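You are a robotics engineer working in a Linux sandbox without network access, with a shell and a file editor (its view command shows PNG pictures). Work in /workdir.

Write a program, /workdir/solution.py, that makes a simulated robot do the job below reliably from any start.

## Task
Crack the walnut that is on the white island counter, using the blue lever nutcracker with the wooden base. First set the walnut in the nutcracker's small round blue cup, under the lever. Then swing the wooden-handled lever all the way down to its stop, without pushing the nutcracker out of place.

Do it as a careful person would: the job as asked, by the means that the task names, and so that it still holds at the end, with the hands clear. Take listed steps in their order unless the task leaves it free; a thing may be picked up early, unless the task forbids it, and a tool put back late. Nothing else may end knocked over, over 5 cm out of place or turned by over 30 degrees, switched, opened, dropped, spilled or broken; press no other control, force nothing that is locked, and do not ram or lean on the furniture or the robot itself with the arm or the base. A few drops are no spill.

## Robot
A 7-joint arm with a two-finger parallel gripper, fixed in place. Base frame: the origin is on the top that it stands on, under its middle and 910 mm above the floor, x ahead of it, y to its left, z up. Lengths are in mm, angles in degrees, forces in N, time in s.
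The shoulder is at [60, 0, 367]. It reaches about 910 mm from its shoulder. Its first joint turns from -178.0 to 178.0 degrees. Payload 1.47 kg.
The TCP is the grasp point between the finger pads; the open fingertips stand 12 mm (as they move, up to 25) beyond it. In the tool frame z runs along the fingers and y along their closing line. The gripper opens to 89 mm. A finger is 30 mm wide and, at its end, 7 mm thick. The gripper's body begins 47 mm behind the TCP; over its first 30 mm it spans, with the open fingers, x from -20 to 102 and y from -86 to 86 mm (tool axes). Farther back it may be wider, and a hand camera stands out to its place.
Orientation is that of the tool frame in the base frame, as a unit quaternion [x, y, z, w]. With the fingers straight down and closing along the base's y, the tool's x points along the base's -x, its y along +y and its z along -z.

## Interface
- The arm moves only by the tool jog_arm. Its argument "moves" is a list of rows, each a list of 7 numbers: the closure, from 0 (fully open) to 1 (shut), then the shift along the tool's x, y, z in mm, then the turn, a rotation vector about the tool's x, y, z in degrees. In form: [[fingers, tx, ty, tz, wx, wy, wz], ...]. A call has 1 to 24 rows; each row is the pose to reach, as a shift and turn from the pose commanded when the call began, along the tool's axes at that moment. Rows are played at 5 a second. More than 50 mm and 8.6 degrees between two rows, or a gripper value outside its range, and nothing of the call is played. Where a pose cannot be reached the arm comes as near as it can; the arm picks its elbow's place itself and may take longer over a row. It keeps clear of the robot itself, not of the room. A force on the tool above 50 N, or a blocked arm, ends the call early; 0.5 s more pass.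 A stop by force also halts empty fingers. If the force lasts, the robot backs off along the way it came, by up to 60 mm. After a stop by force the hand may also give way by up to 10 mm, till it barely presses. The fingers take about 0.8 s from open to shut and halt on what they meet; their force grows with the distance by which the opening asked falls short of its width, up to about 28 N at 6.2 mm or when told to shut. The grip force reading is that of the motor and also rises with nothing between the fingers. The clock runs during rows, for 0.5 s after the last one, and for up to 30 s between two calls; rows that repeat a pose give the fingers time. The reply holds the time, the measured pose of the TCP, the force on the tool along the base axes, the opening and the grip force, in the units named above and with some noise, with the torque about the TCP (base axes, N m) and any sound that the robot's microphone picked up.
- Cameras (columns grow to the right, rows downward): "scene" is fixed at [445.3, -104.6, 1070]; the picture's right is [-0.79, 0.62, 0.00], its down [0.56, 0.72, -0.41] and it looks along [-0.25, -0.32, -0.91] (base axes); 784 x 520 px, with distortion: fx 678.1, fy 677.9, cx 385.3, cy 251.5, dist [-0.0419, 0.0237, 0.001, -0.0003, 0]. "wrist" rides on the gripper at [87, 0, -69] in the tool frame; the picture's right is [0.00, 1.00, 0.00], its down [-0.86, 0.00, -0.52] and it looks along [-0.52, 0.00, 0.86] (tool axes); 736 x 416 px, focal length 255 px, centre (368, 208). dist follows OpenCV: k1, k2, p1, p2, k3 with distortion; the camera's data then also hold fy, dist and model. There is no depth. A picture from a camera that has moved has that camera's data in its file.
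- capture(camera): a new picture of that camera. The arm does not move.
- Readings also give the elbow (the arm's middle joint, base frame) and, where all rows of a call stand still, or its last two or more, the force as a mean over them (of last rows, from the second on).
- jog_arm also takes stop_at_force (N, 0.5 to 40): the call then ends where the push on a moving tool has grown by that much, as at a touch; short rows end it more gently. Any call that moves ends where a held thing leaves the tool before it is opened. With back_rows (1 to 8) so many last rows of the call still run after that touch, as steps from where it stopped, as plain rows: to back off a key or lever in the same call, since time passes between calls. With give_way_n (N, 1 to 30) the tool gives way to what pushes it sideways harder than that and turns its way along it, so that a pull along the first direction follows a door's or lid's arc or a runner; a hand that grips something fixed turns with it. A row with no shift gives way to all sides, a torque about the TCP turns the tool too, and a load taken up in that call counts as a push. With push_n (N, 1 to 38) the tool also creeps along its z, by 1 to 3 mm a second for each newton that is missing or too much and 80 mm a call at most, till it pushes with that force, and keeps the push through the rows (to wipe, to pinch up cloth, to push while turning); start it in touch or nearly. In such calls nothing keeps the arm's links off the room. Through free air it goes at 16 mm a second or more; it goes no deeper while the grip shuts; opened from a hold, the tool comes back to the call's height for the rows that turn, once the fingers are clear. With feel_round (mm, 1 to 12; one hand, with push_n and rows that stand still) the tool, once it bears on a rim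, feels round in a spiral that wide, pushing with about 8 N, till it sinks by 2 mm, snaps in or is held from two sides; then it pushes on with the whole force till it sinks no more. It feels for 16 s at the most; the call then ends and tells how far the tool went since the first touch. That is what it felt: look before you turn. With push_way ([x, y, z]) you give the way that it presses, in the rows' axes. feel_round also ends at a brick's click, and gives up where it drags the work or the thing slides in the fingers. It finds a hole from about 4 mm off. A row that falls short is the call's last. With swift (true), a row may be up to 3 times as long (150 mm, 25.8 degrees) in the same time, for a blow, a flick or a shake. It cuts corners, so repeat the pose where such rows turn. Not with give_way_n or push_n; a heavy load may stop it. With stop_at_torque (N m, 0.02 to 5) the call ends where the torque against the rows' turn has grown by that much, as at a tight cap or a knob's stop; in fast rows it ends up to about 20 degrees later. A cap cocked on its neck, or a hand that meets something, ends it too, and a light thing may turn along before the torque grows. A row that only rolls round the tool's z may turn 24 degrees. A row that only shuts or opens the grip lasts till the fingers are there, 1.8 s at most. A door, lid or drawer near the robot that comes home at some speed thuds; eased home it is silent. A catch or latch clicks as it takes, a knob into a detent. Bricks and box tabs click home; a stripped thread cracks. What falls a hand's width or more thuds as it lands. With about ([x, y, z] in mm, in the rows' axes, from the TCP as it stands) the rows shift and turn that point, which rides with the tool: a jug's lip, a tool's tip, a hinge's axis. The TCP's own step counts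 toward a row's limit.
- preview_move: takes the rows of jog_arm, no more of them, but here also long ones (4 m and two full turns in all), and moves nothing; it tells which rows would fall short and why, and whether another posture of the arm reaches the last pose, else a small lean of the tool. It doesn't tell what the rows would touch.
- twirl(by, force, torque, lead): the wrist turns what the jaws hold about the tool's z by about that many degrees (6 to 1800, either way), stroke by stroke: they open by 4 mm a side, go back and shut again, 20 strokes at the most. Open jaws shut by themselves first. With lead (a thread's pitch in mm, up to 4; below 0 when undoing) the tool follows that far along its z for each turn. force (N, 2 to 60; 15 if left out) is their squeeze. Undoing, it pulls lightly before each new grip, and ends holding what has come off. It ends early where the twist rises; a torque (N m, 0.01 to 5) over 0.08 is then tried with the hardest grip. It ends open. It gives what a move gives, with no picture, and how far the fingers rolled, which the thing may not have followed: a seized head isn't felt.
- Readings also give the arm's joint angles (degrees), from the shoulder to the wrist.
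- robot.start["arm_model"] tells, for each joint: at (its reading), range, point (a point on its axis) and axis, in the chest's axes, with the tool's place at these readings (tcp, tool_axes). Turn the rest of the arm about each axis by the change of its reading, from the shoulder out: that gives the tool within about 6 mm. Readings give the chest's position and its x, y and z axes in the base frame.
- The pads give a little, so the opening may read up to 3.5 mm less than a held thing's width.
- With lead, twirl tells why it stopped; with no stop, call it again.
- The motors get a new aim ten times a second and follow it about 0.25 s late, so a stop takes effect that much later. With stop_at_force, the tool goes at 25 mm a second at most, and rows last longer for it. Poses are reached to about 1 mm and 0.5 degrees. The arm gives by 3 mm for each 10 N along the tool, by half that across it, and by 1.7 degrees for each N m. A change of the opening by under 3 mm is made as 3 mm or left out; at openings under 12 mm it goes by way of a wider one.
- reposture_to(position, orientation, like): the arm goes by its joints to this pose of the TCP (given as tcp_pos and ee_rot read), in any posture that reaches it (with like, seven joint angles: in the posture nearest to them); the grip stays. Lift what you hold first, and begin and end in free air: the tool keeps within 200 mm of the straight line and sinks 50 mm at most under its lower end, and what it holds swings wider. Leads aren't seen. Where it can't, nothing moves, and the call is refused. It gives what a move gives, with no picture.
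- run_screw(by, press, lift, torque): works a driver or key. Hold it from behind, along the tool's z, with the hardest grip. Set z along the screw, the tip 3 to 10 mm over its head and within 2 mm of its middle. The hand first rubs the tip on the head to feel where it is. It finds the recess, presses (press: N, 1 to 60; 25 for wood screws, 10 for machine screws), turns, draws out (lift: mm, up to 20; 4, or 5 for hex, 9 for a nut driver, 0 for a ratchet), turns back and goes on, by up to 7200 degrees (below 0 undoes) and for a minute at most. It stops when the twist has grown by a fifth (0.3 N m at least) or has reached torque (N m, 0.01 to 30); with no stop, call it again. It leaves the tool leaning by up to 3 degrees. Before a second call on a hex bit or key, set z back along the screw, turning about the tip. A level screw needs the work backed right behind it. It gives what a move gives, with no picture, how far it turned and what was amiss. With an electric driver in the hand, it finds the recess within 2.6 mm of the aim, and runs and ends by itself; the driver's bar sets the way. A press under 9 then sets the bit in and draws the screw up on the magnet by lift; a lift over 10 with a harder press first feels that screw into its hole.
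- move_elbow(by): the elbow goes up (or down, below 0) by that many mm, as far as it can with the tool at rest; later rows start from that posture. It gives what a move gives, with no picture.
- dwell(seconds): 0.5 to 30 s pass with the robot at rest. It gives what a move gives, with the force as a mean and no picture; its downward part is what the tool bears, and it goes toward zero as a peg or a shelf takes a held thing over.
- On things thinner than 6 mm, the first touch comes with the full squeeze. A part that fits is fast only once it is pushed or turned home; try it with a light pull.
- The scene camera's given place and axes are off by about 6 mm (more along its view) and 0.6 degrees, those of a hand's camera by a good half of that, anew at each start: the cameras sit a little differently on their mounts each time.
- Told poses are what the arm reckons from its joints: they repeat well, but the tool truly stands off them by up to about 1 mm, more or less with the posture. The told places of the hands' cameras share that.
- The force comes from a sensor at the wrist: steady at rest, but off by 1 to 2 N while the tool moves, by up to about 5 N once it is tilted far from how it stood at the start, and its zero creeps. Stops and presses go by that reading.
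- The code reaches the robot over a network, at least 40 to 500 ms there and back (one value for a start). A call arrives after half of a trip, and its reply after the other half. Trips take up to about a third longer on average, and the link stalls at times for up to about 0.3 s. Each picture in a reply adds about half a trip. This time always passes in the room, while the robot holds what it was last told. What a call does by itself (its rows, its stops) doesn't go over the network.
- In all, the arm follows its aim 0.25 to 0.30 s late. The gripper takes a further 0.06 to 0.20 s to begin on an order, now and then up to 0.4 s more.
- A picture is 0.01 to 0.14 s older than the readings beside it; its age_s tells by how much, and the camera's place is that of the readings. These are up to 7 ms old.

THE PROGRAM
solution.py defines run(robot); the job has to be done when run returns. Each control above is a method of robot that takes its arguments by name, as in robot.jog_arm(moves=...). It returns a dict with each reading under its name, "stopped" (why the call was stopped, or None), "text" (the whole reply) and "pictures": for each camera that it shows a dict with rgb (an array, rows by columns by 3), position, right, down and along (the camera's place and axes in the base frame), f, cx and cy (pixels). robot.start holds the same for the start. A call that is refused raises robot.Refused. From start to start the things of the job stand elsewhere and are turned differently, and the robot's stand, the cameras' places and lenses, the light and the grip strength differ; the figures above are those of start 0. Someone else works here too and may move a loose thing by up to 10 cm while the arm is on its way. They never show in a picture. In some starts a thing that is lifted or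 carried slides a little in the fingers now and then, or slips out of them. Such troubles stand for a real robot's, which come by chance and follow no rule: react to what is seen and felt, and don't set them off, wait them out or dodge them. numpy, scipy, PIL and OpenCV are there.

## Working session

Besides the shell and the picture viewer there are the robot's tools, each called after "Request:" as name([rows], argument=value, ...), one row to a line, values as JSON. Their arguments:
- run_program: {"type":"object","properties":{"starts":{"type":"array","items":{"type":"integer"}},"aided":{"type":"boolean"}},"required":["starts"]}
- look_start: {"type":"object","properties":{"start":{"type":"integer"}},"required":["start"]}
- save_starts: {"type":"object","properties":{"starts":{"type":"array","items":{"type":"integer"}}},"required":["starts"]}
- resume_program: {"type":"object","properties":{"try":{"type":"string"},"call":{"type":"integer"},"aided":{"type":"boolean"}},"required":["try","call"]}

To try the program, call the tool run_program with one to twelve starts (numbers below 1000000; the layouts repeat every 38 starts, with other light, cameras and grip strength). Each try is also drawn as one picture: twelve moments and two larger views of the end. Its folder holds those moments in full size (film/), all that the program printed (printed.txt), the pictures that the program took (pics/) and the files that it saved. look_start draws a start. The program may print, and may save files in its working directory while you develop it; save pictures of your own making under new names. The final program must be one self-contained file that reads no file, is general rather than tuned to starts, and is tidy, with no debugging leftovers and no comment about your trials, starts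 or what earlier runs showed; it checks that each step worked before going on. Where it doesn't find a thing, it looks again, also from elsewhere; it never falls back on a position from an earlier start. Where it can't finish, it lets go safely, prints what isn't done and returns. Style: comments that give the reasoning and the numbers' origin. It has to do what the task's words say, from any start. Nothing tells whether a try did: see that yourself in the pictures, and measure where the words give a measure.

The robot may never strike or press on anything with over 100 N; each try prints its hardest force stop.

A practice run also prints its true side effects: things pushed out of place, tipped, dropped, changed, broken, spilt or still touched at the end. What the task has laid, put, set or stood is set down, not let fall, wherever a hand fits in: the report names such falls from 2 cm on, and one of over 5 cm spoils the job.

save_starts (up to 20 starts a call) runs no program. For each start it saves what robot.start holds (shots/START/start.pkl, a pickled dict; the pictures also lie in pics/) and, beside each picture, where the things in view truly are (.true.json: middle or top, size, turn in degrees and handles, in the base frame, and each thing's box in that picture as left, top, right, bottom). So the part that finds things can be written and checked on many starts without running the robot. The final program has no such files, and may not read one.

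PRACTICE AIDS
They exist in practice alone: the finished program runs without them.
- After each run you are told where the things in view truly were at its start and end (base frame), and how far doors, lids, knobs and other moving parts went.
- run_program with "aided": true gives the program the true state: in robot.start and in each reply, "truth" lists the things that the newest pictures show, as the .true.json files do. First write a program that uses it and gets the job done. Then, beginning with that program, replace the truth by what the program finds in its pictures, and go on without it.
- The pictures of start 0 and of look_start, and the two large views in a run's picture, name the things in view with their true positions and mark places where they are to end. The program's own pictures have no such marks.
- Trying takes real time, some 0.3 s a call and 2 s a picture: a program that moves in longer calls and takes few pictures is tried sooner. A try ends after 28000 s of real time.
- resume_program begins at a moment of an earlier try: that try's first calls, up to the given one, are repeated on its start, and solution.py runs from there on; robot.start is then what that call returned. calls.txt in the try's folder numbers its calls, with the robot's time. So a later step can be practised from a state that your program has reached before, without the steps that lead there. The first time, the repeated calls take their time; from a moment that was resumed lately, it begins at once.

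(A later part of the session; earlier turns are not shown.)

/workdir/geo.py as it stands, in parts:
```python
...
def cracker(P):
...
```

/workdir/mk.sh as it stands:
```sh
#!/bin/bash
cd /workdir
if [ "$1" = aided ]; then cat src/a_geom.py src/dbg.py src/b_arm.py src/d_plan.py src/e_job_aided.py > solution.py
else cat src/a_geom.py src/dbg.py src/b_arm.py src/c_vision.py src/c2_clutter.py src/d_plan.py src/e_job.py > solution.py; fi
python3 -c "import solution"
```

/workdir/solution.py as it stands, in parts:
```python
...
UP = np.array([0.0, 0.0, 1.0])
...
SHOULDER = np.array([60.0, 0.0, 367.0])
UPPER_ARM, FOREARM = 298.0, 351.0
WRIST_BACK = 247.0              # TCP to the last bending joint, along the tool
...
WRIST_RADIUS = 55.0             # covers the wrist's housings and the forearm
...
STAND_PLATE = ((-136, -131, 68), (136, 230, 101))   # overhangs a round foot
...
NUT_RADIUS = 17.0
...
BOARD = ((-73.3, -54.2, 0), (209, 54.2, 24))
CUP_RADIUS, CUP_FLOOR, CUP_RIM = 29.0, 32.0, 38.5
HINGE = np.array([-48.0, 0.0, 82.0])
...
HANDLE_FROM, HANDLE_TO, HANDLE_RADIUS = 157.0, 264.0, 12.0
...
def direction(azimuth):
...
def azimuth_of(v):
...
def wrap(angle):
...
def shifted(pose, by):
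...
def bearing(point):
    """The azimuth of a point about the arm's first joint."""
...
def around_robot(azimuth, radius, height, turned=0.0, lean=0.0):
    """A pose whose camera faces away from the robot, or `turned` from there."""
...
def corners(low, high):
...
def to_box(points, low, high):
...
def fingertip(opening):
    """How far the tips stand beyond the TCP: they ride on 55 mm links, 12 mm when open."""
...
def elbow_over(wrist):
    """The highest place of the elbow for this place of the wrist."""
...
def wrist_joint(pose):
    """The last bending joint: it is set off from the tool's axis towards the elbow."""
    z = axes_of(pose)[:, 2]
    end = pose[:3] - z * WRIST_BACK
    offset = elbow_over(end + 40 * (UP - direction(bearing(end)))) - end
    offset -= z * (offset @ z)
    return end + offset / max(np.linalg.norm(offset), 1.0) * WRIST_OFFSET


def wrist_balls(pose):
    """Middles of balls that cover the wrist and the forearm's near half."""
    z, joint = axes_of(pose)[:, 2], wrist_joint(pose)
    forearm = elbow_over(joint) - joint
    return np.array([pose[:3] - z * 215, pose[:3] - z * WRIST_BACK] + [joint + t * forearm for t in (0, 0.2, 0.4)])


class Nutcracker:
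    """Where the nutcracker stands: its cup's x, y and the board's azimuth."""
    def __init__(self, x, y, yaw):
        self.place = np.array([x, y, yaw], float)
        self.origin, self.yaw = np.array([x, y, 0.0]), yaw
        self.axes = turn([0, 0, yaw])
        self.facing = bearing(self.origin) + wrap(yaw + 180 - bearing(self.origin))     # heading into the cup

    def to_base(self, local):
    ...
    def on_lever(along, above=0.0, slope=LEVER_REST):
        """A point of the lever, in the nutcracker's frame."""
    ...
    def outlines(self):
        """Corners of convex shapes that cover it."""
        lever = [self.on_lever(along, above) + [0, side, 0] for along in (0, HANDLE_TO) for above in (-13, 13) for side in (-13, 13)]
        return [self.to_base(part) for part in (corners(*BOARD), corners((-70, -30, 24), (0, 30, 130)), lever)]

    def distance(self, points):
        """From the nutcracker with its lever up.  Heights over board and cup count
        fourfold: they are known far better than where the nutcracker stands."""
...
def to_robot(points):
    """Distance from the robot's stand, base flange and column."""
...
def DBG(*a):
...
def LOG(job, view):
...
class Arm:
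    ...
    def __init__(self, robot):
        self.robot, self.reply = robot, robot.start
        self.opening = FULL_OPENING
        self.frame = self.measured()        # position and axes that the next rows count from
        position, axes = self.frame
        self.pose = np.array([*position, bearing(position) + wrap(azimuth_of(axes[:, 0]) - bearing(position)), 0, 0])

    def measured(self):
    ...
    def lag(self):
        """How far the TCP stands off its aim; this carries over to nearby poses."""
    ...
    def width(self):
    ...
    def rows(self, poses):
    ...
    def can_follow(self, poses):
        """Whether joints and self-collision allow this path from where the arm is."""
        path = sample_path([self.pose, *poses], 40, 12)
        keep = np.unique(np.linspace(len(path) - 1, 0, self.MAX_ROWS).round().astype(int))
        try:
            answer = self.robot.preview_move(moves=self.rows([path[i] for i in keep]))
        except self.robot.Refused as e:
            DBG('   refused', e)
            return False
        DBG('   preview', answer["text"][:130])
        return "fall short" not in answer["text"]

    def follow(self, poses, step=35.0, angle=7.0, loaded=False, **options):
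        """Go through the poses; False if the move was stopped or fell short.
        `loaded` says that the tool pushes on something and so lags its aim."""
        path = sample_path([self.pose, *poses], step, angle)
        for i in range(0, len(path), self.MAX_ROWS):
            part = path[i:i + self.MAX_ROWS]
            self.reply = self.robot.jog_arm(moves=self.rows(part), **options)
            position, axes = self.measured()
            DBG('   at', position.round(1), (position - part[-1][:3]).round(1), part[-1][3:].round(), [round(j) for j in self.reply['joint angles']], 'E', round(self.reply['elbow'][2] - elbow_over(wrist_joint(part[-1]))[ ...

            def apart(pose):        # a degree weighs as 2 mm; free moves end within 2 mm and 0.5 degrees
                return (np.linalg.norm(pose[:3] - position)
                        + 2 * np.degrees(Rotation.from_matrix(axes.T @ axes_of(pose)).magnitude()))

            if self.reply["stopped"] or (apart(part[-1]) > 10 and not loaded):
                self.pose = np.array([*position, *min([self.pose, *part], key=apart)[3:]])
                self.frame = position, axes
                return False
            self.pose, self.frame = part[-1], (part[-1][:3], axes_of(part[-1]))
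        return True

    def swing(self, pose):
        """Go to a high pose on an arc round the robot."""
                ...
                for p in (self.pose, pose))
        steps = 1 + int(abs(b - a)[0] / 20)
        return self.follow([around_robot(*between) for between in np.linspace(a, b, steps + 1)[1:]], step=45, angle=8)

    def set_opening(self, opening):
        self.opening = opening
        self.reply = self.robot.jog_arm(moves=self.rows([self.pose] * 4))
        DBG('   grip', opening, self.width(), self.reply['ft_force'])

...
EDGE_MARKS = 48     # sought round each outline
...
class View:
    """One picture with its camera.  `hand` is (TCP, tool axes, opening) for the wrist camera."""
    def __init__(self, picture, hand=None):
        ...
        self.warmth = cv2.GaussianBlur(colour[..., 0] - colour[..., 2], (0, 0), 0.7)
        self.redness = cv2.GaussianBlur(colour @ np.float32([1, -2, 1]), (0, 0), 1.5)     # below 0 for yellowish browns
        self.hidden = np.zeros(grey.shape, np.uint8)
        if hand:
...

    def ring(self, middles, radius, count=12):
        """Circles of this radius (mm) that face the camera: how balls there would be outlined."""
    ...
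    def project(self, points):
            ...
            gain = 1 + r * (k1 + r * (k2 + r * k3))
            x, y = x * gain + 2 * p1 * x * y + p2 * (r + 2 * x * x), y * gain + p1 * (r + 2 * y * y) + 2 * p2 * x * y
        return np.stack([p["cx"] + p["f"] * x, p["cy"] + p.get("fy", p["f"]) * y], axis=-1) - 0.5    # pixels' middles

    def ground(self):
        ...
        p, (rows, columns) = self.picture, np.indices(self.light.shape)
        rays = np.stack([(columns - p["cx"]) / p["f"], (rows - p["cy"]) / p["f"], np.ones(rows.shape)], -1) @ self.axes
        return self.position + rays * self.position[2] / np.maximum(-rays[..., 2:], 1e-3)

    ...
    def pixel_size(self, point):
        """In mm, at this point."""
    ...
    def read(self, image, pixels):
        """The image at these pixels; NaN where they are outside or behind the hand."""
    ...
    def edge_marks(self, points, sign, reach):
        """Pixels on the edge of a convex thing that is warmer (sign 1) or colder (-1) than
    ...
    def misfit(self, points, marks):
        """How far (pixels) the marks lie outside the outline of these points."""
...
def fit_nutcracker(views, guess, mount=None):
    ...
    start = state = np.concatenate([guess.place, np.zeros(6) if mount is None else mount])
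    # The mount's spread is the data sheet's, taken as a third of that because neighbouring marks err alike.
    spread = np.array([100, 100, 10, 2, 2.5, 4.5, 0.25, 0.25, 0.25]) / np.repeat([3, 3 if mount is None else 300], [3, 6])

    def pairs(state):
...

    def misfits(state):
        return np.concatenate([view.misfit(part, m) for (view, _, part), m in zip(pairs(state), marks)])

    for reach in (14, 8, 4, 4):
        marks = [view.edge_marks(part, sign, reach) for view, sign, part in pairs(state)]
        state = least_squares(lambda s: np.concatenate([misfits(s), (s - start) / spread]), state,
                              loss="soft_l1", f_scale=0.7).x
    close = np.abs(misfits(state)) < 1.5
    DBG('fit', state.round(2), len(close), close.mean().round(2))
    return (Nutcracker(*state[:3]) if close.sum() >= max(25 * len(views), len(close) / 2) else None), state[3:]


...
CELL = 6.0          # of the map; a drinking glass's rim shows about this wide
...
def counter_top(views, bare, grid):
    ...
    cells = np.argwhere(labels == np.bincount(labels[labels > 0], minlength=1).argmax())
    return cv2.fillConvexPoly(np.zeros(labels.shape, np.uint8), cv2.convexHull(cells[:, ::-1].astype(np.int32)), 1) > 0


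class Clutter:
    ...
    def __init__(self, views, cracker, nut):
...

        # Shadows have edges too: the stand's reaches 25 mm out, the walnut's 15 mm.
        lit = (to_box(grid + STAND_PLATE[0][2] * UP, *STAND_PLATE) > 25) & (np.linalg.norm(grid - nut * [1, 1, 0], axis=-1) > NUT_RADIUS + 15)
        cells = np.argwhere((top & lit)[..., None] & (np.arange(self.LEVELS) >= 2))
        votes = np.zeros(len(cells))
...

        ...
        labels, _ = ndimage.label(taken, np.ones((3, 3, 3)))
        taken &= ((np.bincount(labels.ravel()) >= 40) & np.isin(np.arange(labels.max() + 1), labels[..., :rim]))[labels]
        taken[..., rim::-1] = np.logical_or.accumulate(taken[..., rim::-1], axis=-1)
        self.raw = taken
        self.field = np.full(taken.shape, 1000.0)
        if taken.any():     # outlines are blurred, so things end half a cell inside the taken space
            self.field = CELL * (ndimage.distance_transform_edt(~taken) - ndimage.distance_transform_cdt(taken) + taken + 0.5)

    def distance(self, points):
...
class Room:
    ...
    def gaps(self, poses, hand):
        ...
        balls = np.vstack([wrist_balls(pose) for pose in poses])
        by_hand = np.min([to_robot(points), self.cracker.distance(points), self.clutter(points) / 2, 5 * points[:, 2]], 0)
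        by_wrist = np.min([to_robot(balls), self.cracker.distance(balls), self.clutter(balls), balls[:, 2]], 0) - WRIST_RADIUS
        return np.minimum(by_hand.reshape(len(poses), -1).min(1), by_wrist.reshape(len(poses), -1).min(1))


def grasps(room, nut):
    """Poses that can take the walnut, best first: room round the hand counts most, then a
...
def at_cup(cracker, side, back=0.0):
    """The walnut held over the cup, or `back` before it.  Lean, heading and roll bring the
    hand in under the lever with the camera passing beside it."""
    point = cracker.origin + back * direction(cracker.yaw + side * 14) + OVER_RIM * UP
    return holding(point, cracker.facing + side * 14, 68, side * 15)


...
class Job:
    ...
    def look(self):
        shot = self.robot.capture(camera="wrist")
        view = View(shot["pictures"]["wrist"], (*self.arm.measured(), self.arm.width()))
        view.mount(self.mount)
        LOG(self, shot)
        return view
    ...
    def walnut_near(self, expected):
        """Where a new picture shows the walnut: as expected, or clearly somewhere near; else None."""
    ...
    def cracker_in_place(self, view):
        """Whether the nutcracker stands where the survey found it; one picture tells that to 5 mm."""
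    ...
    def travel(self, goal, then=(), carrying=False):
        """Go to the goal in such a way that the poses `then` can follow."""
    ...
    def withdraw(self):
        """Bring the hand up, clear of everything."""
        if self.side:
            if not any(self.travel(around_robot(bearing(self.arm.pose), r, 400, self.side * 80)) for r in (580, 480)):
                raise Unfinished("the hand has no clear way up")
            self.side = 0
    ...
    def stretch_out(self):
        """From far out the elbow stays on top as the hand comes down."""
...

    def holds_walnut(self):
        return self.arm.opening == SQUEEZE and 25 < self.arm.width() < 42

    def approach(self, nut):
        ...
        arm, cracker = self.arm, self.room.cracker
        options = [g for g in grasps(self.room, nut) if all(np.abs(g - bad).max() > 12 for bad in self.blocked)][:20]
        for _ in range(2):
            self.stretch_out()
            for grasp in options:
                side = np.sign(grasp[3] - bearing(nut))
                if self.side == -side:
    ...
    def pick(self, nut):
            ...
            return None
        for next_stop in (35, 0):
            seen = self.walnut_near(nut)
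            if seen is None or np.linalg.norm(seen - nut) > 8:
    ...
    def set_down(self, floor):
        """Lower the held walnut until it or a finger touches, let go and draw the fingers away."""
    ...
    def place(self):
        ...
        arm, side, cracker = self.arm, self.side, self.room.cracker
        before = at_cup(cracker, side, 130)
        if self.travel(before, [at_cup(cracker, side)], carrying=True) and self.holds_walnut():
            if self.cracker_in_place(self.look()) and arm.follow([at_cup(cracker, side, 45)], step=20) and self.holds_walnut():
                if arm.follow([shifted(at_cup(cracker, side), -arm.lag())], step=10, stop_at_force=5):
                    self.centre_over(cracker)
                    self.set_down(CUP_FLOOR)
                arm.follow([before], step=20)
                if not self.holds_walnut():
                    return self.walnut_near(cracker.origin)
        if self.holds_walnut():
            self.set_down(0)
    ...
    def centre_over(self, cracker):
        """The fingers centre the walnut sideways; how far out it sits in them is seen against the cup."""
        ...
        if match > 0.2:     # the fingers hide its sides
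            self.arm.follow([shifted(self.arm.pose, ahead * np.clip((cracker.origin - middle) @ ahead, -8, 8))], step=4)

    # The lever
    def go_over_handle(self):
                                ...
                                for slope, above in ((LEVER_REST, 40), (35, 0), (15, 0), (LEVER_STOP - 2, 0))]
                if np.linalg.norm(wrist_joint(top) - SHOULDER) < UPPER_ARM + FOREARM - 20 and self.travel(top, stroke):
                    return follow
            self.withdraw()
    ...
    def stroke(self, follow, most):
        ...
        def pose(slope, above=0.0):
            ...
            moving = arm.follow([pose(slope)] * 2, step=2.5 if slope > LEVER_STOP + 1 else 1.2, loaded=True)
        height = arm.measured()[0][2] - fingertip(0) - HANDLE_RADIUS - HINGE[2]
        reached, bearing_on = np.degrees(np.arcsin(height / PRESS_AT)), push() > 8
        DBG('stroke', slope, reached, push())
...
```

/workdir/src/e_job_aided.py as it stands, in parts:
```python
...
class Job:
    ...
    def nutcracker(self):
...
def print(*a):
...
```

View /tmp/last.png

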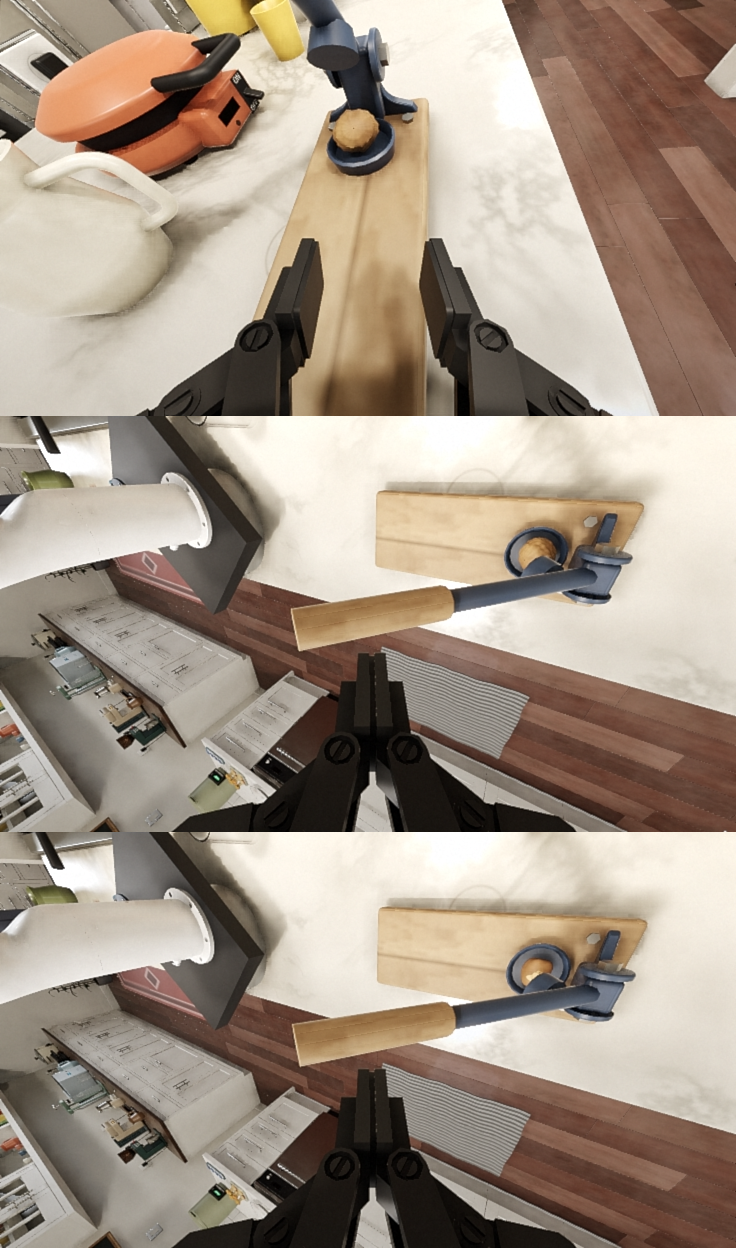

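```bash
cd /workdir; ./mk.sh; cp solution.py debug_solution.py
python3 - <<'E'
import re
parts=[open(f'src/{n}.py').read() for n in ('a_geom','b_arm','c_vision','c2_clutter','d_plan','e_job')]
s=''.join(parts)
s=''.join(l for l in s.splitlines(True) if not re.match(r'\s*(DBG|LOG)\(',l) and 'self.raw = taken' not in l)
s=s.replace('Refused as e:','Refused:')
def rep(a,b):
    global s
    assert s.count(a)==1,(s.count(a),a)
    s=s.replace(a,b)

s='''"""Crack the walnut with the lever nutcracker.

1. Survey the counter with the wrist camera: fit the nutcracker's outline, find the
   walnut and map whatever else stands there.
2. Take the walnut with leaning fingers, carry it low and set it down in the cup.
3. Push the handle along its arc with the shut fingertips until the lever is on its
   stop, let it spring up under the fingers and withdraw.

Every step is checked, by a picture, by the fingers' opening or by force and height.
A step that has failed is taken up again from a new look.
"""

'''+s

rep('''    offset = elbow_over(end + 40 * (UP - direction(bearing(end)))) - end
''','''    roughly = end + 40 * (UP - direction(bearing(end)))
    offset = elbow_over(roughly) - end
''')
rep('''        lever = [self.on_lever(along, above) + [0, side, 0] for along in (0, HANDLE_TO) for above in (-13, 13) for side in (-13, 13)]
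        return [self.to_base(part) for part in (corners(*BOARD), corners((-70, -30, 24), (0, 30, 130)), lever)]
''','''        lever = [self.on_lever(along, above) + [0, side, 0]
                 for along, above, side in corners((0, -13, -13), (HANDLE_TO, 13, 13))]
        post_and_ram = corners((-70, -30, 24), (0, 30, 130))
        return [self.to_base(part) for part in (corners(*BOARD), post_and_ram, lever)]
''')
rep('''        self.facing = bearing(self.origin) + wrap(yaw + 180 - bearing(self.origin))     # heading into the cup
''','''        self.facing = bearing(self.origin) + wrap(yaw + 180 - bearing(self.origin))     # the heading into the cup
''')
rep('''    return np.array([pose[:3] - z * 215, pose[:3] - z * WRIST_BACK] + [joint + t * forearm for t in (0, 0.2, 0.4)])
''','''    return np.array([pose[:3] - z * back for back in (215, WRIST_BACK)]
                    + [joint + t * forearm for t in (0, 0.2, 0.4)])
''')
rep('''        """Go through the poses; False if the move was stopped or fell short.
        `loaded` says that the tool pushes on something and so lags its aim."""
''','''        """Go through the poses, in rows of `step` mm and `angle` degrees (50 and 8.6 are allowed).
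        False if the move was stopped or fell short.  `loaded` says that the tool pushes on
        something and so lags its aim."""
''')
rep('''        self.reply = self.robot.jog_arm(moves=self.rows([self.pose] * 4))
''','''        self.reply = self.robot.jog_arm(moves=self.rows([self.pose] * 4))       # the fingers take 0.8 s
''')
rep('''        self.pose = np.array([*position, bearing(position) + wrap(azimuth_of(axes[:, 0]) - bearing(position)), 0, 0])
''','''        turned = wrap(azimuth_of(axes[:, 0]) - bearing(position))
        self.pose = np.array([*position, bearing(position) + turned, 0, 0])
''')
rep('''        return self.follow([around_robot(*between) for between in np.linspace(a, b, steps + 1)[1:]], step=45, angle=8)
''','''        arc = [around_robot(*between) for between in np.linspace(a, b, steps + 1)[1:]]
        return self.follow(arc, step=45, angle=8)
''')
rep('''        self.redness = cv2.GaussianBlur(colour @ np.float32([1, -2, 1]), (0, 0), 1.5)     # below 0 for yellowish browns
''','''        self.redness = cv2.GaussianBlur(colour @ np.float32([1, -2, 1]), (0, 0), 1.5)   # under 0 for yellow-browns
''')
rep('''            x, y = x * gain + 2 * p1 * x * y + p2 * (r + 2 * x * x), y * gain + p1 * (r + 2 * y * y) + 2 * p2 * x * y
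        return np.stack([p["cx"] + p["f"] * x, p["cy"] + p.get("fy", p["f"]) * y], axis=-1) - 0.5    # pixels' middles
''','''            x, y = (x * gain + 2 * p1 * x * y + p2 * (r + 2 * x * x),
                    y * gain + p1 * (r + 2 * y * y) + 2 * p2 * x * y)
        pixels = np.stack([p["cx"] + p["f"] * x, p["cy"] + p.get("fy", p["f"]) * y], axis=-1)
        return pixels - 0.5     # an array's index names a pixel's middle
''')
rep('''        rays = np.stack([(columns - p["cx"]) / p["f"], (rows - p["cy"]) / p["f"], np.ones(rows.shape)], -1) @ self.axes
''','''        x, y = (columns - p["cx"]) / p["f"], (rows - p["cy"]) / p["f"]
        rays = np.stack([x, y, np.ones(x.shape)], axis=-1) @ self.axes
''')
rep('''    # The mount's spread is the data sheet's, taken as a third of that because neighbouring marks err alike.
    spread = np.array([100, 100, 10, 2, 2.5, 4.5, 0.25, 0.25, 0.25]) / np.repeat([3, 3 if mount is None else 300], [3, 6])
''','''    # The mount's spread is the data sheet's; a third of it is taken because neighbouring marks err alike.
    mount_spread = np.array([2, 2.5, 4.5, 0.25, 0.25, 0.25]) * (1 if mount is None else 0.01)
    spread = np.concatenate([(100, 100, 10), mount_spread]) / 3
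''')
rep('''    return (Nutcracker(*state[:3]) if close.sum() >= max(25 * len(views), len(close) / 2) else None), state[3:]
''','''    matches = close.sum() >= max(EDGE_MARKS / 2 * len(views), len(close) / 2)
    return (Nutcracker(*state[:3]) if matches else None), state[3:]
''')
rep('''    def misfits(state):
        middle = np.array([*state[:2], guess[2]])
        return [view.misfit(view.ring(middle, state[2], 24), m) * view.pixel_size(guess) for view, m in zip(views, marks)]

    start = state = np.array([*guess[:2], NUT_RADIUS])
    for reach in (8, 6):
        marks = [view.edge_marks(view.ring(np.array([*state[:2], guess[2]]), state[2], 24), 1, reach) for view in views]
        state = least_squares(lambda s: np.concatenate([*misfits(s), 0.3 * (s - start)]), state, loss="soft_l1",
                              bounds=([-np.inf, -np.inf, NUT_RADIUS - 2.5], [np.inf, np.inf, NUT_RADIUS + 2.5])).x
    return np.array([*state[:2], guess[2]]), np.array([(np.abs(m) < 2.5).sum() / EDGE_MARKS for m in misfits(state)])
''','''    def middle(state):
        return np.array([*state[:2], guess[2]])

    def outline(view, state):
        return view.ring(middle(state), state[2], 24)

    def misfits(state):
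        return [view.misfit(outline(view, state), m) * view.pixel_size(guess) for view, m in zip(views, marks)]

    start = state = np.array([*guess[:2], NUT_RADIUS])
    for reach in (8, 6):
        marks = [view.edge_marks(outline(view, state), 1, reach) for view in views]
        state = least_squares(lambda s: np.concatenate([*misfits(s), 0.3 * (s - start)]), state, loss="soft_l1",
                              bounds=([-np.inf, -np.inf, NUT_RADIUS - 2.5], [np.inf, np.inf, NUT_RADIUS + 2.5])).x
    return middle(state), np.array([(np.abs(m) < 2.5).sum() / EDGE_MARKS for m in misfits(state)])
''')
rep('''    return cv2.fillConvexPoly(np.zeros(labels.shape, np.uint8), cv2.convexHull(cells[:, ::-1].astype(np.int32)), 1) > 0
''','''    hull = cv2.convexHull(cells[:, ::-1].astype(np.int32))
    return cv2.fillConvexPoly(np.zeros(labels.shape, np.uint8), hull, 1) > 0
''')
rep('''        lit = (to_box(grid + STAND_PLATE[0][2] * UP, *STAND_PLATE) > 25) & (np.linalg.norm(grid - nut * [1, 1, 0], axis=-1) > NUT_RADIUS + 15)
''','''        lit = ((to_box(grid + STAND_PLATE[0][2] * UP, *STAND_PLATE) > 25)
               & (np.linalg.norm(grid - nut * [1, 1, 0], axis=-1) > NUT_RADIUS + 15))
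''')
rep('''        taken &= ((np.bincount(labels.ravel()) >= 40) & np.isin(np.arange(labels.max() + 1), labels[..., :rim]))[labels]
''','''        sizes = np.bincount(labels.ravel())
        taken &= ((sizes >= 40) & np.isin(np.arange(len(sizes)), labels[..., :rim]))[labels]
''')
rep('''            self.field = CELL * (ndimage.distance_transform_edt(~taken) - ndimage.distance_transform_cdt(taken) + taken + 0.5)
''','''            depth = ndimage.distance_transform_cdt(taken) - taken
            self.field = CELL * (ndimage.distance_transform_edt(~taken) - depth + 0.5)
''')
rep('''        by_hand = np.min([to_robot(points), self.cracker.distance(points), self.clutter(points) / 2, 5 * points[:, 2]], 0)
        by_wrist = np.min([to_robot(balls), self.cracker.distance(balls), self.clutter(balls), balls[:, 2]], 0) - WRIST_RADIUS
        return np.minimum(by_hand.reshape(len(poses), -1).min(1), by_wrist.reshape(len(poses), -1).min(1))
''','''        by_hand = [to_robot(points), self.cracker.distance(points), self.clutter(points) / 2, 5 * points[:, 2]]
        by_wrist = [to_robot(balls), self.cracker.distance(balls), self.clutter(balls), balls[:, 2]]
        by_hand, by_wrist = (np.min(gaps, axis=0).reshape(len(poses), -1).min(1) for gaps in (by_hand, by_wrist))
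        return np.minimum(by_hand, by_wrist - WRIST_RADIUS)
''')
rep('''    """The walnut held over the cup, or `back` before it.  Lean, heading and roll bring the
    hand in under the lever with the camera passing beside it."""
''','''    """The walnut held over the cup, or `back` before it.  This heading, lean and roll leave the
    widest gap between the shapes above: the hand passes under the lever, its camera beside it."""
''')
rep('''        shot = self.robot.capture(camera="wrist")
        view = View(shot["pictures"]["wrist"], (*self.arm.measured(), self.arm.width()))
''','''        picture = self.robot.capture(camera="wrist")["pictures"]["wrist"]
        view = View(picture, (*self.arm.measured(), self.arm.width()))
''')
rep('''            if not any(self.travel(around_robot(bearing(self.arm.pose), r, 400, self.side * 80)) for r in (580, 480)):
''','''            goals = (around_robot(bearing(self.arm.pose), r, 400, self.side * 80) for r in (580, 480))
            if not any(self.travel(goal) for goal in goals):
''')
rep('''    def holds_walnut(self):
''','''    def holds_walnut(self):
        """It is 30 to 38 mm across, and the opening may read 3.5 mm less."""
''')
rep('''        options = [g for g in grasps(self.room, nut) if all(np.abs(g - bad).max() > 12 for bad in self.blocked)][:20]
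        for _ in range(2):
            self.stretch_out()
            for grasp in options:
''','''        options = [g for g in grasps(self.room, nut) if all(np.abs(g - bad).max() > 12 for bad in self.blocked)]
        for _ in range(2):      # from where the hand is, then from high up
            self.stretch_out()
            for grasp in options[:20]:
''')
rep('''        for next_stop in (35, 0):
''','''        for next_stop in (35, 0):       # look before each step in: the walnut may have been moved
''')
rep('''        before = at_cup(cracker, side, 130)
        if self.travel(before, [at_cup(cracker, side)], carrying=True) and self.holds_walnut():
            if self.cracker_in_place(self.look()) and arm.follow([at_cup(cracker, side, 45)], step=20) and self.holds_walnut():
                if arm.follow([shifted(at_cup(cracker, side), -arm.lag())], step=10, stop_at_force=5):
                    self.centre_over(cracker)
                    self.set_down(CUP_FLOOR)
                arm.follow([before], step=20)
                if not self.holds_walnut():
                    return self.walnut_near(cracker.origin)
''','''        before, close, over = (at_cup(cracker, side, back) for back in (130, 45, 0))
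        if (self.travel(before, [over], carrying=True) and self.holds_walnut() and self.cracker_in_place(self.look())
                and arm.follow([close], step=20) and self.holds_walnut()):
            if arm.follow([shifted(over, -arm.lag())], step=10, stop_at_force=5):
                self.centre_over(cracker)
                self.set_down(CUP_FLOOR)
            arm.follow([before], step=20)
            if not self.holds_walnut():
                return self.walnut_near(cracker.origin)
''')
rep('''            self.arm.follow([shifted(self.arm.pose, ahead * np.clip((cracker.origin - middle) @ ahead, -8, 8))], step=4)
''','''            short = np.clip((cracker.origin - middle) @ ahead, -8, 8)
            self.arm.follow([shifted(self.arm.pose, short * ahead)], step=4)
''')
rep('''        for _ in range(2):
            self.stretch_out()
            self.side = self.side or 1
''','''        for _ in range(2):      # from where the hand is, then from high up
            self.stretch_out()
            self.side = self.side or 1
''')
rep('''                if np.linalg.norm(wrist_joint(top) - SHOULDER) < UPPER_ARM + FOREARM - 20 and self.travel(top, stroke):
''','''                in_reach = np.linalg.norm(wrist_joint(top) - SHOULDER) < UPPER_ARM + FOREARM - 20
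                if in_reach and self.travel(top, stroke):
''')
rep('''        height = arm.measured()[0][2] - fingertip(0) - HANDLE_RADIUS - HINGE[2]
''','''
        # The fingertips' height tells the lever's slope to half a degree; its spring takes only 2 N.
        height = arm.measured()[0][2] - fingertip(0) - HANDLE_RADIUS - HINGE[2]
''')
open('final.py','w').write(s)
E
awk 'length>120{print FILENAME": "FNR": "length}' final.py; grep -n -i "dbg\|LOG(\|truth\|open(" final.py; python3 -m pyflakes final.py 2>&1 | head; wc -l final.py; python3 -c "import final"
```

```text
425:# Colours are judged by "warmth", log(red / blue) less that of the white counter,
443:        colour = np.log(np.asarray(picture["rgb"], np.float32) + 8)     # 8 keeps the dark parts' grain small
python3.13: No module named pyflakes
1145 final.py
```

```bash
cd /workdir; python3 - <<'E'
import ast,re,collections
s=open('final.py').read(); t=ast.parse(s)
defs=[n.name for n in ast.walk(t) if isinstance(n,(ast.FunctionDef,ast.ClassDef))]
defs+=[x.id for n in ast.walk(t) if isinstance(n,ast.Assign) for tg in n.targets for x in ast.walk(tg) if isinstance(x,ast.Name)]
defs+=[x.attr for n in ast.walk(t) if isinstance(n,ast.Assign) for tg in n.targets for x in ast.walk(tg) if isinstance(x,ast.Attribute)]
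uses=collections.Counter([n.id for n in ast.walk(t) if isinstance(n,ast.Name) and isinstance(n.ctx,ast.Load)]+[n.attr for n in ast.walk(t) if isinstance(n,ast.Attribute) and isinstance(n.ctx,ast.Load)])
print('unused',sorted({d for d in defs if not uses[d]}))
E
cp final.py solution.py; sed -n '/^# Planning/,$p' solution.py
```

```text
unused ['_', '__init__', 'run']
# Planning
#
# The cup lies under the raised lever, so the hand has to come in leaning far over
# with its camera on top.  That takes the last joint close to one of its two ends.
# `side` (+1 or -1) says which: the hand turns that way from the arm's own heading
# to pick the walnut, and keeps to that side from then on.
# ---------------------------------------------------------------------------

AMPLE = 20.0        # a gap that covers the errors of the cameras and of the shapes above
LEAN = 55.0         # of a grasp; near the placing lean, so the walnut arrives lying flat


class Room:
    """Everything that the hand has to keep clear of."""

    def __init__(self, cracker, clutter):
        self.cracker, self.clutter = cracker, clutter

    def gaps(self, poses, hand):
        """The least gap that hand and wrist leave at each of the poses.  The counter's height is
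        known exactly, so 4 mm above it are as good as 20 beside a thing.  Things other than the
        nutcracker are only roughly known and count as half as far from the hand."""
        points = np.vstack([hand @ axes_of(pose).T + pose[:3] for pose in poses])
        balls = np.vstack([wrist_balls(pose) for pose in poses])
        by_hand = [to_robot(points), self.cracker.distance(points), self.clutter(points) / 2, 5 * points[:, 2]]
        by_wrist = [to_robot(balls), self.cracker.distance(balls), self.clutter(balls), balls[:, 2]]
        by_hand, by_wrist = (np.min(gaps, axis=0).reshape(len(poses), -1).min(1) for gaps in (by_hand, by_wrist))
        return np.minimum(by_hand, by_wrist - WRIST_RADIUS)


def grasps(room, nut):
    """Poses that can take the walnut, best first: room round the hand counts most, then a
    lean near LEAN, then a heading across the arm, where its wrist has the most play."""
    hand, ranked = hand_points(PICK_OPENING)[::2], []
    for lean in (LEAN, 60, 65, 45, 35, 20, 10, 0):
        for turned in (side * t for side in (1, -1) for t in range(50, 245, 5)):
            pose = holding(nut, bearing(nut) + turned, lean)
            if abs(turned + wrap(bearing(nut) - bearing(backed_off(pose, WRIST_BACK)))) > 205:
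                continue        # beyond the last joint's range
            [gap] = room.gaps([pose], hand)
            if gap > 0:
                gap = min(gap, *room.gaps([backed_off(pose, d) for d in (25, 55, 100)], hand))
                ranked.append((min(gap, AMPLE) - abs(lean - LEAN) / 8 - abs(abs(turned) - 80) / 40, gap, pose))
    ranked.sort(key=lambda entry: -entry[0])
    return [pose for _, gap, pose in ranked if gap > 0]


def elbow_ahead(pose):
    """How far the elbow stands out from the first joint's axis, towards the wrist.
    At 52 mm the upper arm is upright and joints 1 and 3 line up; an arm that comes
    down from there twists round until they reach their ends."""
    wrist = wrist_joint(pose)
    return (elbow_over(wrist) - SHOULDER) @ direction(bearing(wrist))


def routes(room, start, goal, side, hand, keep_low):
    """Clear ways from start to goal, shortest first: straight, or by one or two poses in
    between.  With keep_low, height counts as length: a walnut that slips must not fall far."""
    middle = bearing((start + goal) / 2)
    low = ((65, 50), (65, 80), (65, 110), (90, 80), (130, 80)) if keep_low else ((65, 80), (130, 80))
    levels = [(r, z, turned, LEAN) for r in (240, 290, 340) for z, turned in low]   # radius, height, turned, lean
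    levels += [(r, z, 110, LEAN) for r in (300, 380, 460) for z in (220, 370)] + [(580, 400, 80, 0)]
    stops = [start, goal] + [around_robot(middle + a, r, z, side * turned, lean)
                             for a in (-30, -15, 0, 15, 30) for r, z, turned, lean in levels]
    stops += [shifted(pose, min(up, 400 - pose[2]) * UP) for pose in (start, goal) for up in (120, 300)]
    end_gaps = room.gaps([start, goal], hand)
    if end_gaps[1] < 0:
        return

    @functools.cache
    def leg(i, j):
        """The elbow's least distance ahead on a leg; minus infinity if the leg is not clear.
        Near a tight start or goal a smaller gap has to do; it widens by 1 mm in 12."""
        path = np.array(sample_path([stops[i], stops[j]], 20, 8))
        from_ends = np.linalg.norm(path[:, None] - [start, goal], axis=-1)
        needed = np.minimum(0.75 * AMPLE, (end_gaps - 2 + from_ends / 12).min(1))
        return min(map(elbow_ahead, path)) if (room.gaps(path, hand) >= needed).all() else -np.inf

    @functools.cache
    def length(i, j):
        step = stops[j] - stops[i]
        return np.linalg.norm(step[:3]) + np.linalg.norm(step[3:]) + (5 * stops[j][2] if keep_low else 0)

    hubs = range(2, len(stops))
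    ways = [(0, 1)] + [(0, i, 1) for i in hubs] + [(0, i, j, 1) for i in hubs for j in hubs if i != j]
    ways.sort(key=lambda way: sum(map(length, way, way[1:])))
    for ahead in (100, 60, 20, -1000):
        ahead = min(ahead, elbow_ahead(start) - 10, elbow_ahead(goal) - 10)
        for way in list(ways):
            if all(leg(*pair) >= ahead for pair in (way[:2], way[-2:], *zip(way, way[1:]))):
                ways.remove(way)
                yield [stops[i] for i in way[1:]]


# ---------------------------------------------------------------------------
# The job
# ---------------------------------------------------------------------------

# Survey poses: azimuth from the nutcracker's, radius, turn from the arm's heading, lean.  The
# first five look in towards the robot, the others outwards, so that nothing hides in all of them.
SURVEY = [(a, 400, 0, 15) for a in (-60, -30, 0, 30, 60)] + [(a, 280, -160, 10) for a in (54, 18, -18, -54)]
SURVEY_HEIGHT = 400.0           # 100 mm over the raised handle
SQUEEZE = 15.0                  # an opening far enough under the walnut's width for the full grip
OVER_RIM = 62.0                 # the walnut's middle on its way in: 8 mm of air under it
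PRESS_AT = 235.0                # along the lever: 30 mm from the handle's end


def lifted(grasp):
    return shifted(backed_off(grasp, 45), 5 * UP)


def at_cup(cracker, side, back=0.0):
    """The walnut held over the cup, or `back` before it.  This heading, lean and roll leave the
    widest gap between the shapes above: the hand passes under the lever, its camera beside it."""
    point = cracker.origin + back * direction(cracker.yaw + side * 14) + OVER_RIM * UP
    return holding(point, cracker.facing + side * 14, 68, side * 15)


def on_handle(cracker, side, slope, follow, above=0.0):
    """The shut fingertips across the handle, leaning by the share `follow` of the lever's slope."""
    point = cracker.to_base(cracker.on_lever(PRESS_AT, HANDLE_RADIUS + above, slope))
    return holding(point, cracker.facing, -follow * max(slope, 0), -90 * side, fingertip(0) * UP)


class Job:
    def __init__(self, robot):
        self.robot, self.arm, self.kinematics = robot, Arm(robot), Kinematics(robot.start)
        self.mount = np.zeros(6)    # the wrist camera's error
        self.room = None
        self.side = 0               # 0 while the hand is up, clear of everything
        self.blocked = []           # grasps that ran into something

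    # Looking

    def look(self):
        picture = self.robot.capture(camera="wrist")["pictures"]["wrist"]
        view = View(picture, (*self.arm.measured(), self.arm.width()))
        view.mount(self.mount)
        return view

    def go_home(self):
        home = around_robot(bearing(self.arm.pose), 400, 420)
        self.arm.swing(home)
        self.arm.reposture(home)

    def survey(self):
        """Find the nutcracker, the walnut and what else stands round them; returns the walnut."""
        self.go_home()
        ahead = bearing(self.room.cracker.origin if self.room else self.arm.pose)
        cracker, views = None, []
        for offset in (0, -35, 35, -70, 70, -105, 105):
            rise = 80 if views else 0       # a second round looks from higher up as well
            if not self.arm.swing(around_robot(ahead + offset, 400, SURVEY_HEIGHT + 60, lean=15)):
                continue
            guess = spot_nutcracker([self.look()]) or cracker
            if guess is None:
                continue
            middle = ahead + offset if views else bearing(guess.origin)
            poses = [around_robot(middle + a, r, SURVEY_HEIGHT + rise, turned, lean) for a, r, turned, lean in SURVEY]
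            views = [self.look() for pose in poses if self.arm.swing(pose)]
            self.go_home()
            cracker, mount = fit_nutcracker(views, spot_nutcracker(views) or guess)
            nut = spot_walnut(views, resting_places(cracker)) if cracker else None
            if nut is not None:
                self.mount, self.room = mount, Room(cracker, Clutter(views, cracker, nut).distance)
                return nut
        raise Unfinished("the walnut was not found" if cracker else "the nutcracker was not found")

    def walnut_near(self, expected):
        """Where a new picture shows the walnut: as expected, or clearly somewhere near; else None."""
        views, places = [self.look()], resting_places(self.room.cracker)
        away = np.linalg.norm((places - expected)[:, :2], axis=1)
        nut = spot_walnut(views, places[away < 12])
        return nut if nut is not None else spot_walnut(views, places[away < 130], least=0.7)

    def cracker_in_place(self, view):
        """Whether the nutcracker stands where the survey found it; one picture tells that to 5 mm."""
        seen, _ = fit_nutcracker([view], self.room.cracker, self.mount)
        return seen is not None and (np.abs(seen.place - self.room.cracker.place) < (10, 10, 3)).all()

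    # Moving

    def ways(self, start, joints, goal, side, opening, then=(), carrying=False):
        """Clear routes that the arm can follow, each with the joint angles after `then`."""
        for way in itertools.islice(routes(self.room, start, goal, side, hand_points(opening)[::2], carrying), 20):
            end = self.kinematics.play(joints, [start, *way, *then])
            if end is not None:
                yield way, end

    def travel(self, goal, then=(), carrying=False):
        """Go to the goal in such a way that the poses `then` can follow."""
        arm = self.arm
        for way, _ in self.ways(arm.pose, arm.joints(), goal, self.side, arm.width(), then, carrying):
            if arm.can_follow([*way, *then]):
                return arm.follow(way, step=25 if carrying else 35)
        return False

    def withdraw(self):
        """Bring the hand up, clear of everything."""
        if self.side:
            goals = (around_robot(bearing(self.arm.pose), r, 400, self.side * 80) for r in (580, 480))
            if not any(self.travel(goal) for goal in goals):
                raise Unfinished("the hand has no clear way up")
            self.side = 0
            self.go_home()

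    def stretch_out(self):
        """From far out the elbow stays on top as the hand comes down."""
        if not self.side:
            self.arm.swing(around_robot(bearing(self.arm.pose), 580, 400))

    # The walnut

    def holds_walnut(self):
        """It is 30 to 38 mm across, and the opening may read 3.5 mm less."""
        return self.arm.opening == SQUEEZE and 25 < self.arm.width() < 42

    def approach(self, nut):
        """Go to 100 mm before the best grasp from which the walnut can also be brought to the cup."""
        arm, cracker = self.arm, self.room.cracker
        options = [g for g in grasps(self.room, nut) if all(np.abs(g - bad).max() > 12 for bad in self.blocked)]
        for _ in range(2):      # from where the hand is, then from high up
            self.stretch_out()
            for grasp in options[:20]:
                side = np.sign(grasp[3] - bearing(nut))
                if self.side == -side:
                    continue
                then = [grasp, lifted(grasp)]
                for way, joints in itertools.islice(
                        self.ways(arm.pose, arm.joints(), backed_off(grasp, 100), side, PICK_OPENING, then), 2):
                    onward = self.ways(lifted(grasp), joints, at_cup(cracker, side, 130), side, 2 * NUT_RADIUS,
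                                       [at_cup(cracker, side)], carrying=True)
                    if any(onward) and arm.can_follow([*way, *then]):
                        self.side = side
                        return grasp if arm.follow(way) else None
            if not self.side:
                break
            self.withdraw()
        raise Unfinished("the hand cannot get at the walnut where it lies")

    def pick(self, nut):
        """Try to take the walnut.  If that fails, returns where it is seen now, or None."""
        arm = self.arm
        arm.set_opening(PICK_OPENING)
        grasp = self.approach(nut)
        if grasp is None:
            return None
        for next_stop in (35, 0):       # look before each step in: the walnut may have been moved
            seen = self.walnut_near(nut)
            if seen is None or np.linalg.norm(seen - nut) > 8:
                break
            grasp, nut = shifted(grasp, seen - nut), seen
            if not arm.follow([shifted(backed_off(grasp, next_stop), -arm.lag())], step=10, stop_at_force=5):
                self.blocked.append(grasp)
                break
        else:
            arm.set_opening(SQUEEZE)
            if self.holds_walnut():
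                arm.follow([lifted(grasp)], step=15)
            if self.holds_walnut():
                return None
            arm.set_opening(PICK_OPENING)
        arm.follow([backed_off(grasp, 100)], step=20)
        return self.walnut_near(nut)

    def set_down(self, floor):
        """Lower the held walnut until it or a finger touches, let go and draw the fingers away."""
        arm = self.arm
        height = (arm.pose[:3] + axes_of(arm.pose) @ GRIP)[2] - (floor + NUT_HALF_HEIGHT)
        arm.follow([shifted(arm.pose, -(height + 3) * UP)], step=2, stop_at_force=4)
        arm.follow([shifted(arm.pose, 1.5 * UP)])       # takes the load off the fingers
        arm.set_opening(arm.width() + 9)
        arm.follow([shifted(arm.pose, 8 * UP), shifted(backed_off(arm.pose, 50), 8 * UP)], step=8)

    def place(self):
        """Bring the held walnut to the cup.  Returns where it is seen afterwards, or None."""
        arm, side, cracker = self.arm, self.side, self.room.cracker
        before, close, over = (at_cup(cracker, side, back) for back in (130, 45, 0))
        if (self.travel(before, [over], carrying=True) and self.holds_walnut() and self.cracker_in_place(self.look())
                and arm.follow([close], step=20) and self.holds_walnut()):
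            if arm.follow([shifted(over, -arm.lag())], step=10, stop_at_force=5):
                self.centre_over(cracker)
                self.set_down(CUP_FLOOR)
            arm.follow([before], step=20)
            if not self.holds_walnut():
                return self.walnut_near(cracker.origin)
        if self.holds_walnut():
            self.set_down(0)
        return None

    def centre_over(self, cracker):
        """The fingers centre the walnut sideways; how far out it sits in them is seen against the cup."""
        middle, [match] = fit_walnut([self.look()], cracker.origin + OVER_RIM * UP)
        ahead = direction(self.arm.pose[3])
        if match > 0.2:     # the fingers hide its sides
            short = np.clip((cracker.origin - middle) @ ahead, -8, 8)
            self.arm.follow([shifted(self.arm.pose, short * ahead)], step=4)

    # The lever

    def go_over_handle(self):
        """Returns the share of the lever's slope that the hand can follow within its reach."""
        cracker = self.room.cracker
        self.arm.set_opening(0)
        for _ in range(2):      # from where the hand is, then from high up
            self.stretch_out()
            self.side = self.side or 1
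            for follow in (0.6, 0.45, 0.3, 0.15):
                top, *stroke = [on_handle(cracker, self.side, slope, follow, above)
                                for slope, above in ((LEVER_REST, 40), (35, 0), (15, 0), (LEVER_STOP - 2, 0))]
                in_reach = np.linalg.norm(wrist_joint(top) - SHOULDER) < UPPER_ARM + FOREARM - 20
                if in_reach and self.travel(top, stroke):
                    return follow
            self.withdraw()
        raise Unfinished("the walnut is in the cup, but the hand cannot get to the lever")

    def stroke(self, follow, most):
        """Push the lever down until it is on its stop or takes `most` N, and let it up again.
        True if it was on its stop."""
        arm, cracker = self.arm, self.room.cracker

        def pose(slope, above=0.0):
            return on_handle(cracker, self.side, slope, follow, above)

        def push():
            return arm.reply["ft_force"][2]

        # The ram meets the walnut at a slope of 3 degrees, or 12 if that stands on end.  From there
        # on, arm and lever yield so that the push grows by up to 11 N for each degree asked.
        slope, last = 14.0, LEVER_STOP - 1.5
        moving = arm.follow([pose(s) for s in np.linspace(LEVER_REST + 2, slope, 12)], step=20, loaded=True)
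        while moving and push() < most and slope > last:
            slope = max(last, slope - min(3, (most + 5 - push()) / 11))
            moving = arm.follow([pose(slope)] * 2, step=2.5 if slope > LEVER_STOP + 1 else 1.2, loaded=True)

        # The fingertips' height tells the lever's slope to half a degree; its spring takes only 2 N.
        height = arm.measured()[0][2] - fingertip(0) - HANDLE_RADIUS - HINGE[2]
        reached, bearing_on = np.degrees(np.arcsin(height / PRESS_AT)), push() > 8
        arm.follow([pose(s) for s in np.linspace(reached + 2, LEVER_REST + 2, 14)] + [pose(LEVER_REST, 40)],
                   step=20, loaded=True)
        return bearing_on and reached < LEVER_STOP + 1

    def crack(self):
        """True once the lever has been on its stop with the walnut under it."""
        follow, cracker = self.go_over_handle(), self.room.cracker
        view = self.look()
        if not (self.cracker_in_place(view) and cup_is_filled(view, cracker)):
            return False
        # The shell breaks under the first stroke and collapses when the lever lets off, so it takes
        # a second one to reach the stop.  The pushes stay under the 50 N at which the arm gives up.
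        if not any(self.stroke(follow, most) for most in (34, 34, 42, 42)):
            raise Unfinished("the walnut is in the cup, but the lever did not go down to its stop")
        view = self.look()
        if not self.cracker_in_place(view):
            print("The nutcracker is not seen in its old place.")
            return True
        return cup_is_filled(view, cracker)

    def do(self):
        nut = None
        for _ in range(12):
            if nut is None:
                self.withdraw()
                nut = self.survey()
            if np.linalg.norm((nut - self.room.cracker.origin)[:2]) > CUP_RADIUS / 2:
                nut = self.pick(nut)
                if self.holds_walnut():
                    nut = self.place()
            elif self.crack():
                return
            else:
                nut = None
        raise Unfinished("the walnut would not stay in the hand or the cup")

    def finish(self):
        if self.holds_walnut():
            self.set_down(0)
        self.withdraw()


def run(robot):
    job = Job(robot)
    try:
        job.do()
        print("The walnut is cracked: the lever has been down to its stop.")
    except (Unfinished, robot.Refused) as reason:
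        print(f"Not done, the walnut is not cracked: {reason}.")
    try:
        job.finish()
    except (Unfinished, robot.Refused) as reason:
        print(f"The hand stays where it is: {reason}.")
```

```bash
cd /workdir; export OMP_NUM_THREADS=1; ls /tmp/room*.pkl | wc -l; (timeout 570 python3 t18.py 0 > /tmp/b0.txt &  timeout 570 python3 t18.py 1 > /tmp/b1.txt; wait); cat /tmp/b0.txt /tmp/b1.txt | sort -n | sed -E 's/\(z[^)]*\)//g' | cut -c1-110
```

```text
38
0 [ 141. -199.] 12s 3 [g -89 55] 2 1 2 3 f0.60 1 1 R
1 [ 212. -308.] 7s 3 [g 80 55] 2 1 2 3 f0.60 1 1 R
2 [ 120. -211.] 7s 3 [g 90 55] 2 2 2 3 f0.60 1 1 R
3 [  93. -196.] 6s 3 [g 110 55] 2 2 2 3 f0.60 1 1 R
4 [  77. -159.] 6s 3 [g 140 55] 2 1 2 3 f0.45 1 1 R
5 [ 248. -212.] 8s 3 [g 80 55] 2 2 2 3 f0.60 1 1 R
6 [ 155. -276.] 6s 3 [g 80 55] 2 1 2 3 f0.45 1 1 R
7 [ 163. -277.] 7s 3 [g 80 55] 2 2 2 3 f0.60 1 1 R
8 [ 143. -298.] 7s 3 [g 80 55] 2 2 2 3 f0.60 1 1 R
9 [ 240. -293.] 6s 3 [g 80 55] 2 1 2 3 f0.45 1 1 R
10 [175.  -4.] 6s 3 [g 120 55] 2 2 2 3 f0.60 1 1 R
11 [228. -69.] 8s 3 [g 115 55] 2 2 2 3 f0.60 1 1 R
12 [168. -10.] 8s 3 [g 135 55] 2 1 2 3 f0.60 1 1 R
13 [ 337. -171.] 6s 3 [g 80 55] 2 1 2 3 f0.45 1 1 R
14 [  86. -158.] 6s 3 [g 135 55] 2 1 2 3 f0.45 1 1 R
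15 [ 236. -377.] 6s 2 [g 80 55] 2 1 2 3 f0.60 1 1 R
16 [160. -21.] 13s 3 [g -215 65] 2 2 2 3 f0.60 1 1 R
17 [ 258. -125.] 8s 3 [g 90 55] 2 2 2 3 f0.60 1 1 R
18 [ 187. -110.] 12s 3 [g -130 55] 2 1 2 3 f0.60 1 1 R
19 [ 313. -183.] 6s 3 [g 80 55] 2 1 2 3 f0.45 1 1 R
20 [165. -42.] 6s 3 [g 150 65] 2 1 2 3 f0.45 1 1 R
21 [  46. -193.] 6s 3 [g 125 55] 2 1 2 2 f0.30 1 1 R
22 [  27. -187.] 9s 3 [g -120 55] 2 1 2 3 f0.45 1 1 R
23 [ 284. -114.] 6s 3 [g 80 55] 2 1 2 3 f0.45 1 1 R
24 [  86. -190.] 6s 3 [g 115 55] 2 2 2 3 f0.60 1 1 R
25 [159. -59.] 6s 3 [g 165 65] 2 1 2 3 f0.45 1 1 R
26 [ 233. -112.] 8s 3 [g 115 55] 2 1 2 3 f0.60 1 1 R
27 [ 203. -367.] 5s 2 [g 80 55] 2 1 2 3 f0.45 1 1 R
28 [ 104. -243.] 8s 3 [g 80 55] 2 2 2 3 f0.60 1 1 R
29 [ 201. -247.] 7s 3 [g 80 55] 2 1 2 3 f0.45 1 1 R
30 [ 304. -117.] 7s 3 [g 80 55] 2 2 2 3 f0.45 1 1 R
31 [ 286. -148.] 8s 3 [g 80 55] 2 2 2 3 f0.60 1 1 R
32 [  93. -170.] 5s 3 [g 125 55] 2 1 2 3 f0.45 1 1 R
33 [165. -24.] 21s 3 [g 150 60] 2 1 2 3 f0.60 1 1 R
34 [  61. -191.] 7s 3 [g 120 55] 2 2 2 3 f0.60 1 1 R
35 [ 180. -193.] 7s 3 [g 90 55] 2 1 2 3 f0.45 1 1 R
36 [ 229. -378.] 6s 2 [g 80 55] 2 1 2 3 f0.60 1 1 R
37 [ 180. -323.] 7s 3 [g 80 55] 2 1 2 3 f0.60 1 1 R
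```

```bash
cd /workdir; export OMP_NUM_THREADS=1; (python3 t22.py 0 > /tmp/m0.txt &  python3 t22.py 1 > /tmp/m1.txt; wait); cat /tmp/m0.txt /tmp/m1.txt | wc -l; grep -h FAIL /tmp/m0.txt /tmp/m1.txt; cat /tmp/m0.txt /tmp/m1.txt | grep ok | awk '{print $(NF-2)}' | sort -n | uniq -c
```

```text
Still running in the background as job /tmp/bash_jobs.1000/cb458e0c6f59 (pid 7867).
```

```bash
cat /tmp/bash_jobs.1000/cb458e0c6f59/stdout /tmp/bash_jobs.1000/cb458e0c6f59/stderr; cat /tmp/m0.txt /tmp/m1.txt | grep ok | awk '$(NF-2)<=20'
```

```text
304
12 [176.  54.] [ 514. -130.] FAIL 0
12 [165.  41.] [ 512. -114.] FAIL 0
20 [220. -15.] [ 486. -115.] FAIL 0
20 [219.  -8.] [ 491. -118.] FAIL 0
20 [205.  36.] [ 532. -139.] FAIL 0
20 [167.  44.] [ 565. -118.] FAIL 0
33 [162.  71.] [ 535. -134.] FAIL 0
33 [165.  33.] [ 506. -108.] FAIL 0
      3 10
      1 35
    266 55
      3 60
     23 65
5 [ 313. -193.] [242. -55.] ok 130 10 gap 16.9
5 [ 296. -212.] [241. -30.] ok 180 10 gap 21.0
9 [ 306. -264.] [248.   2.] ok -155 10 gap 17.3
```

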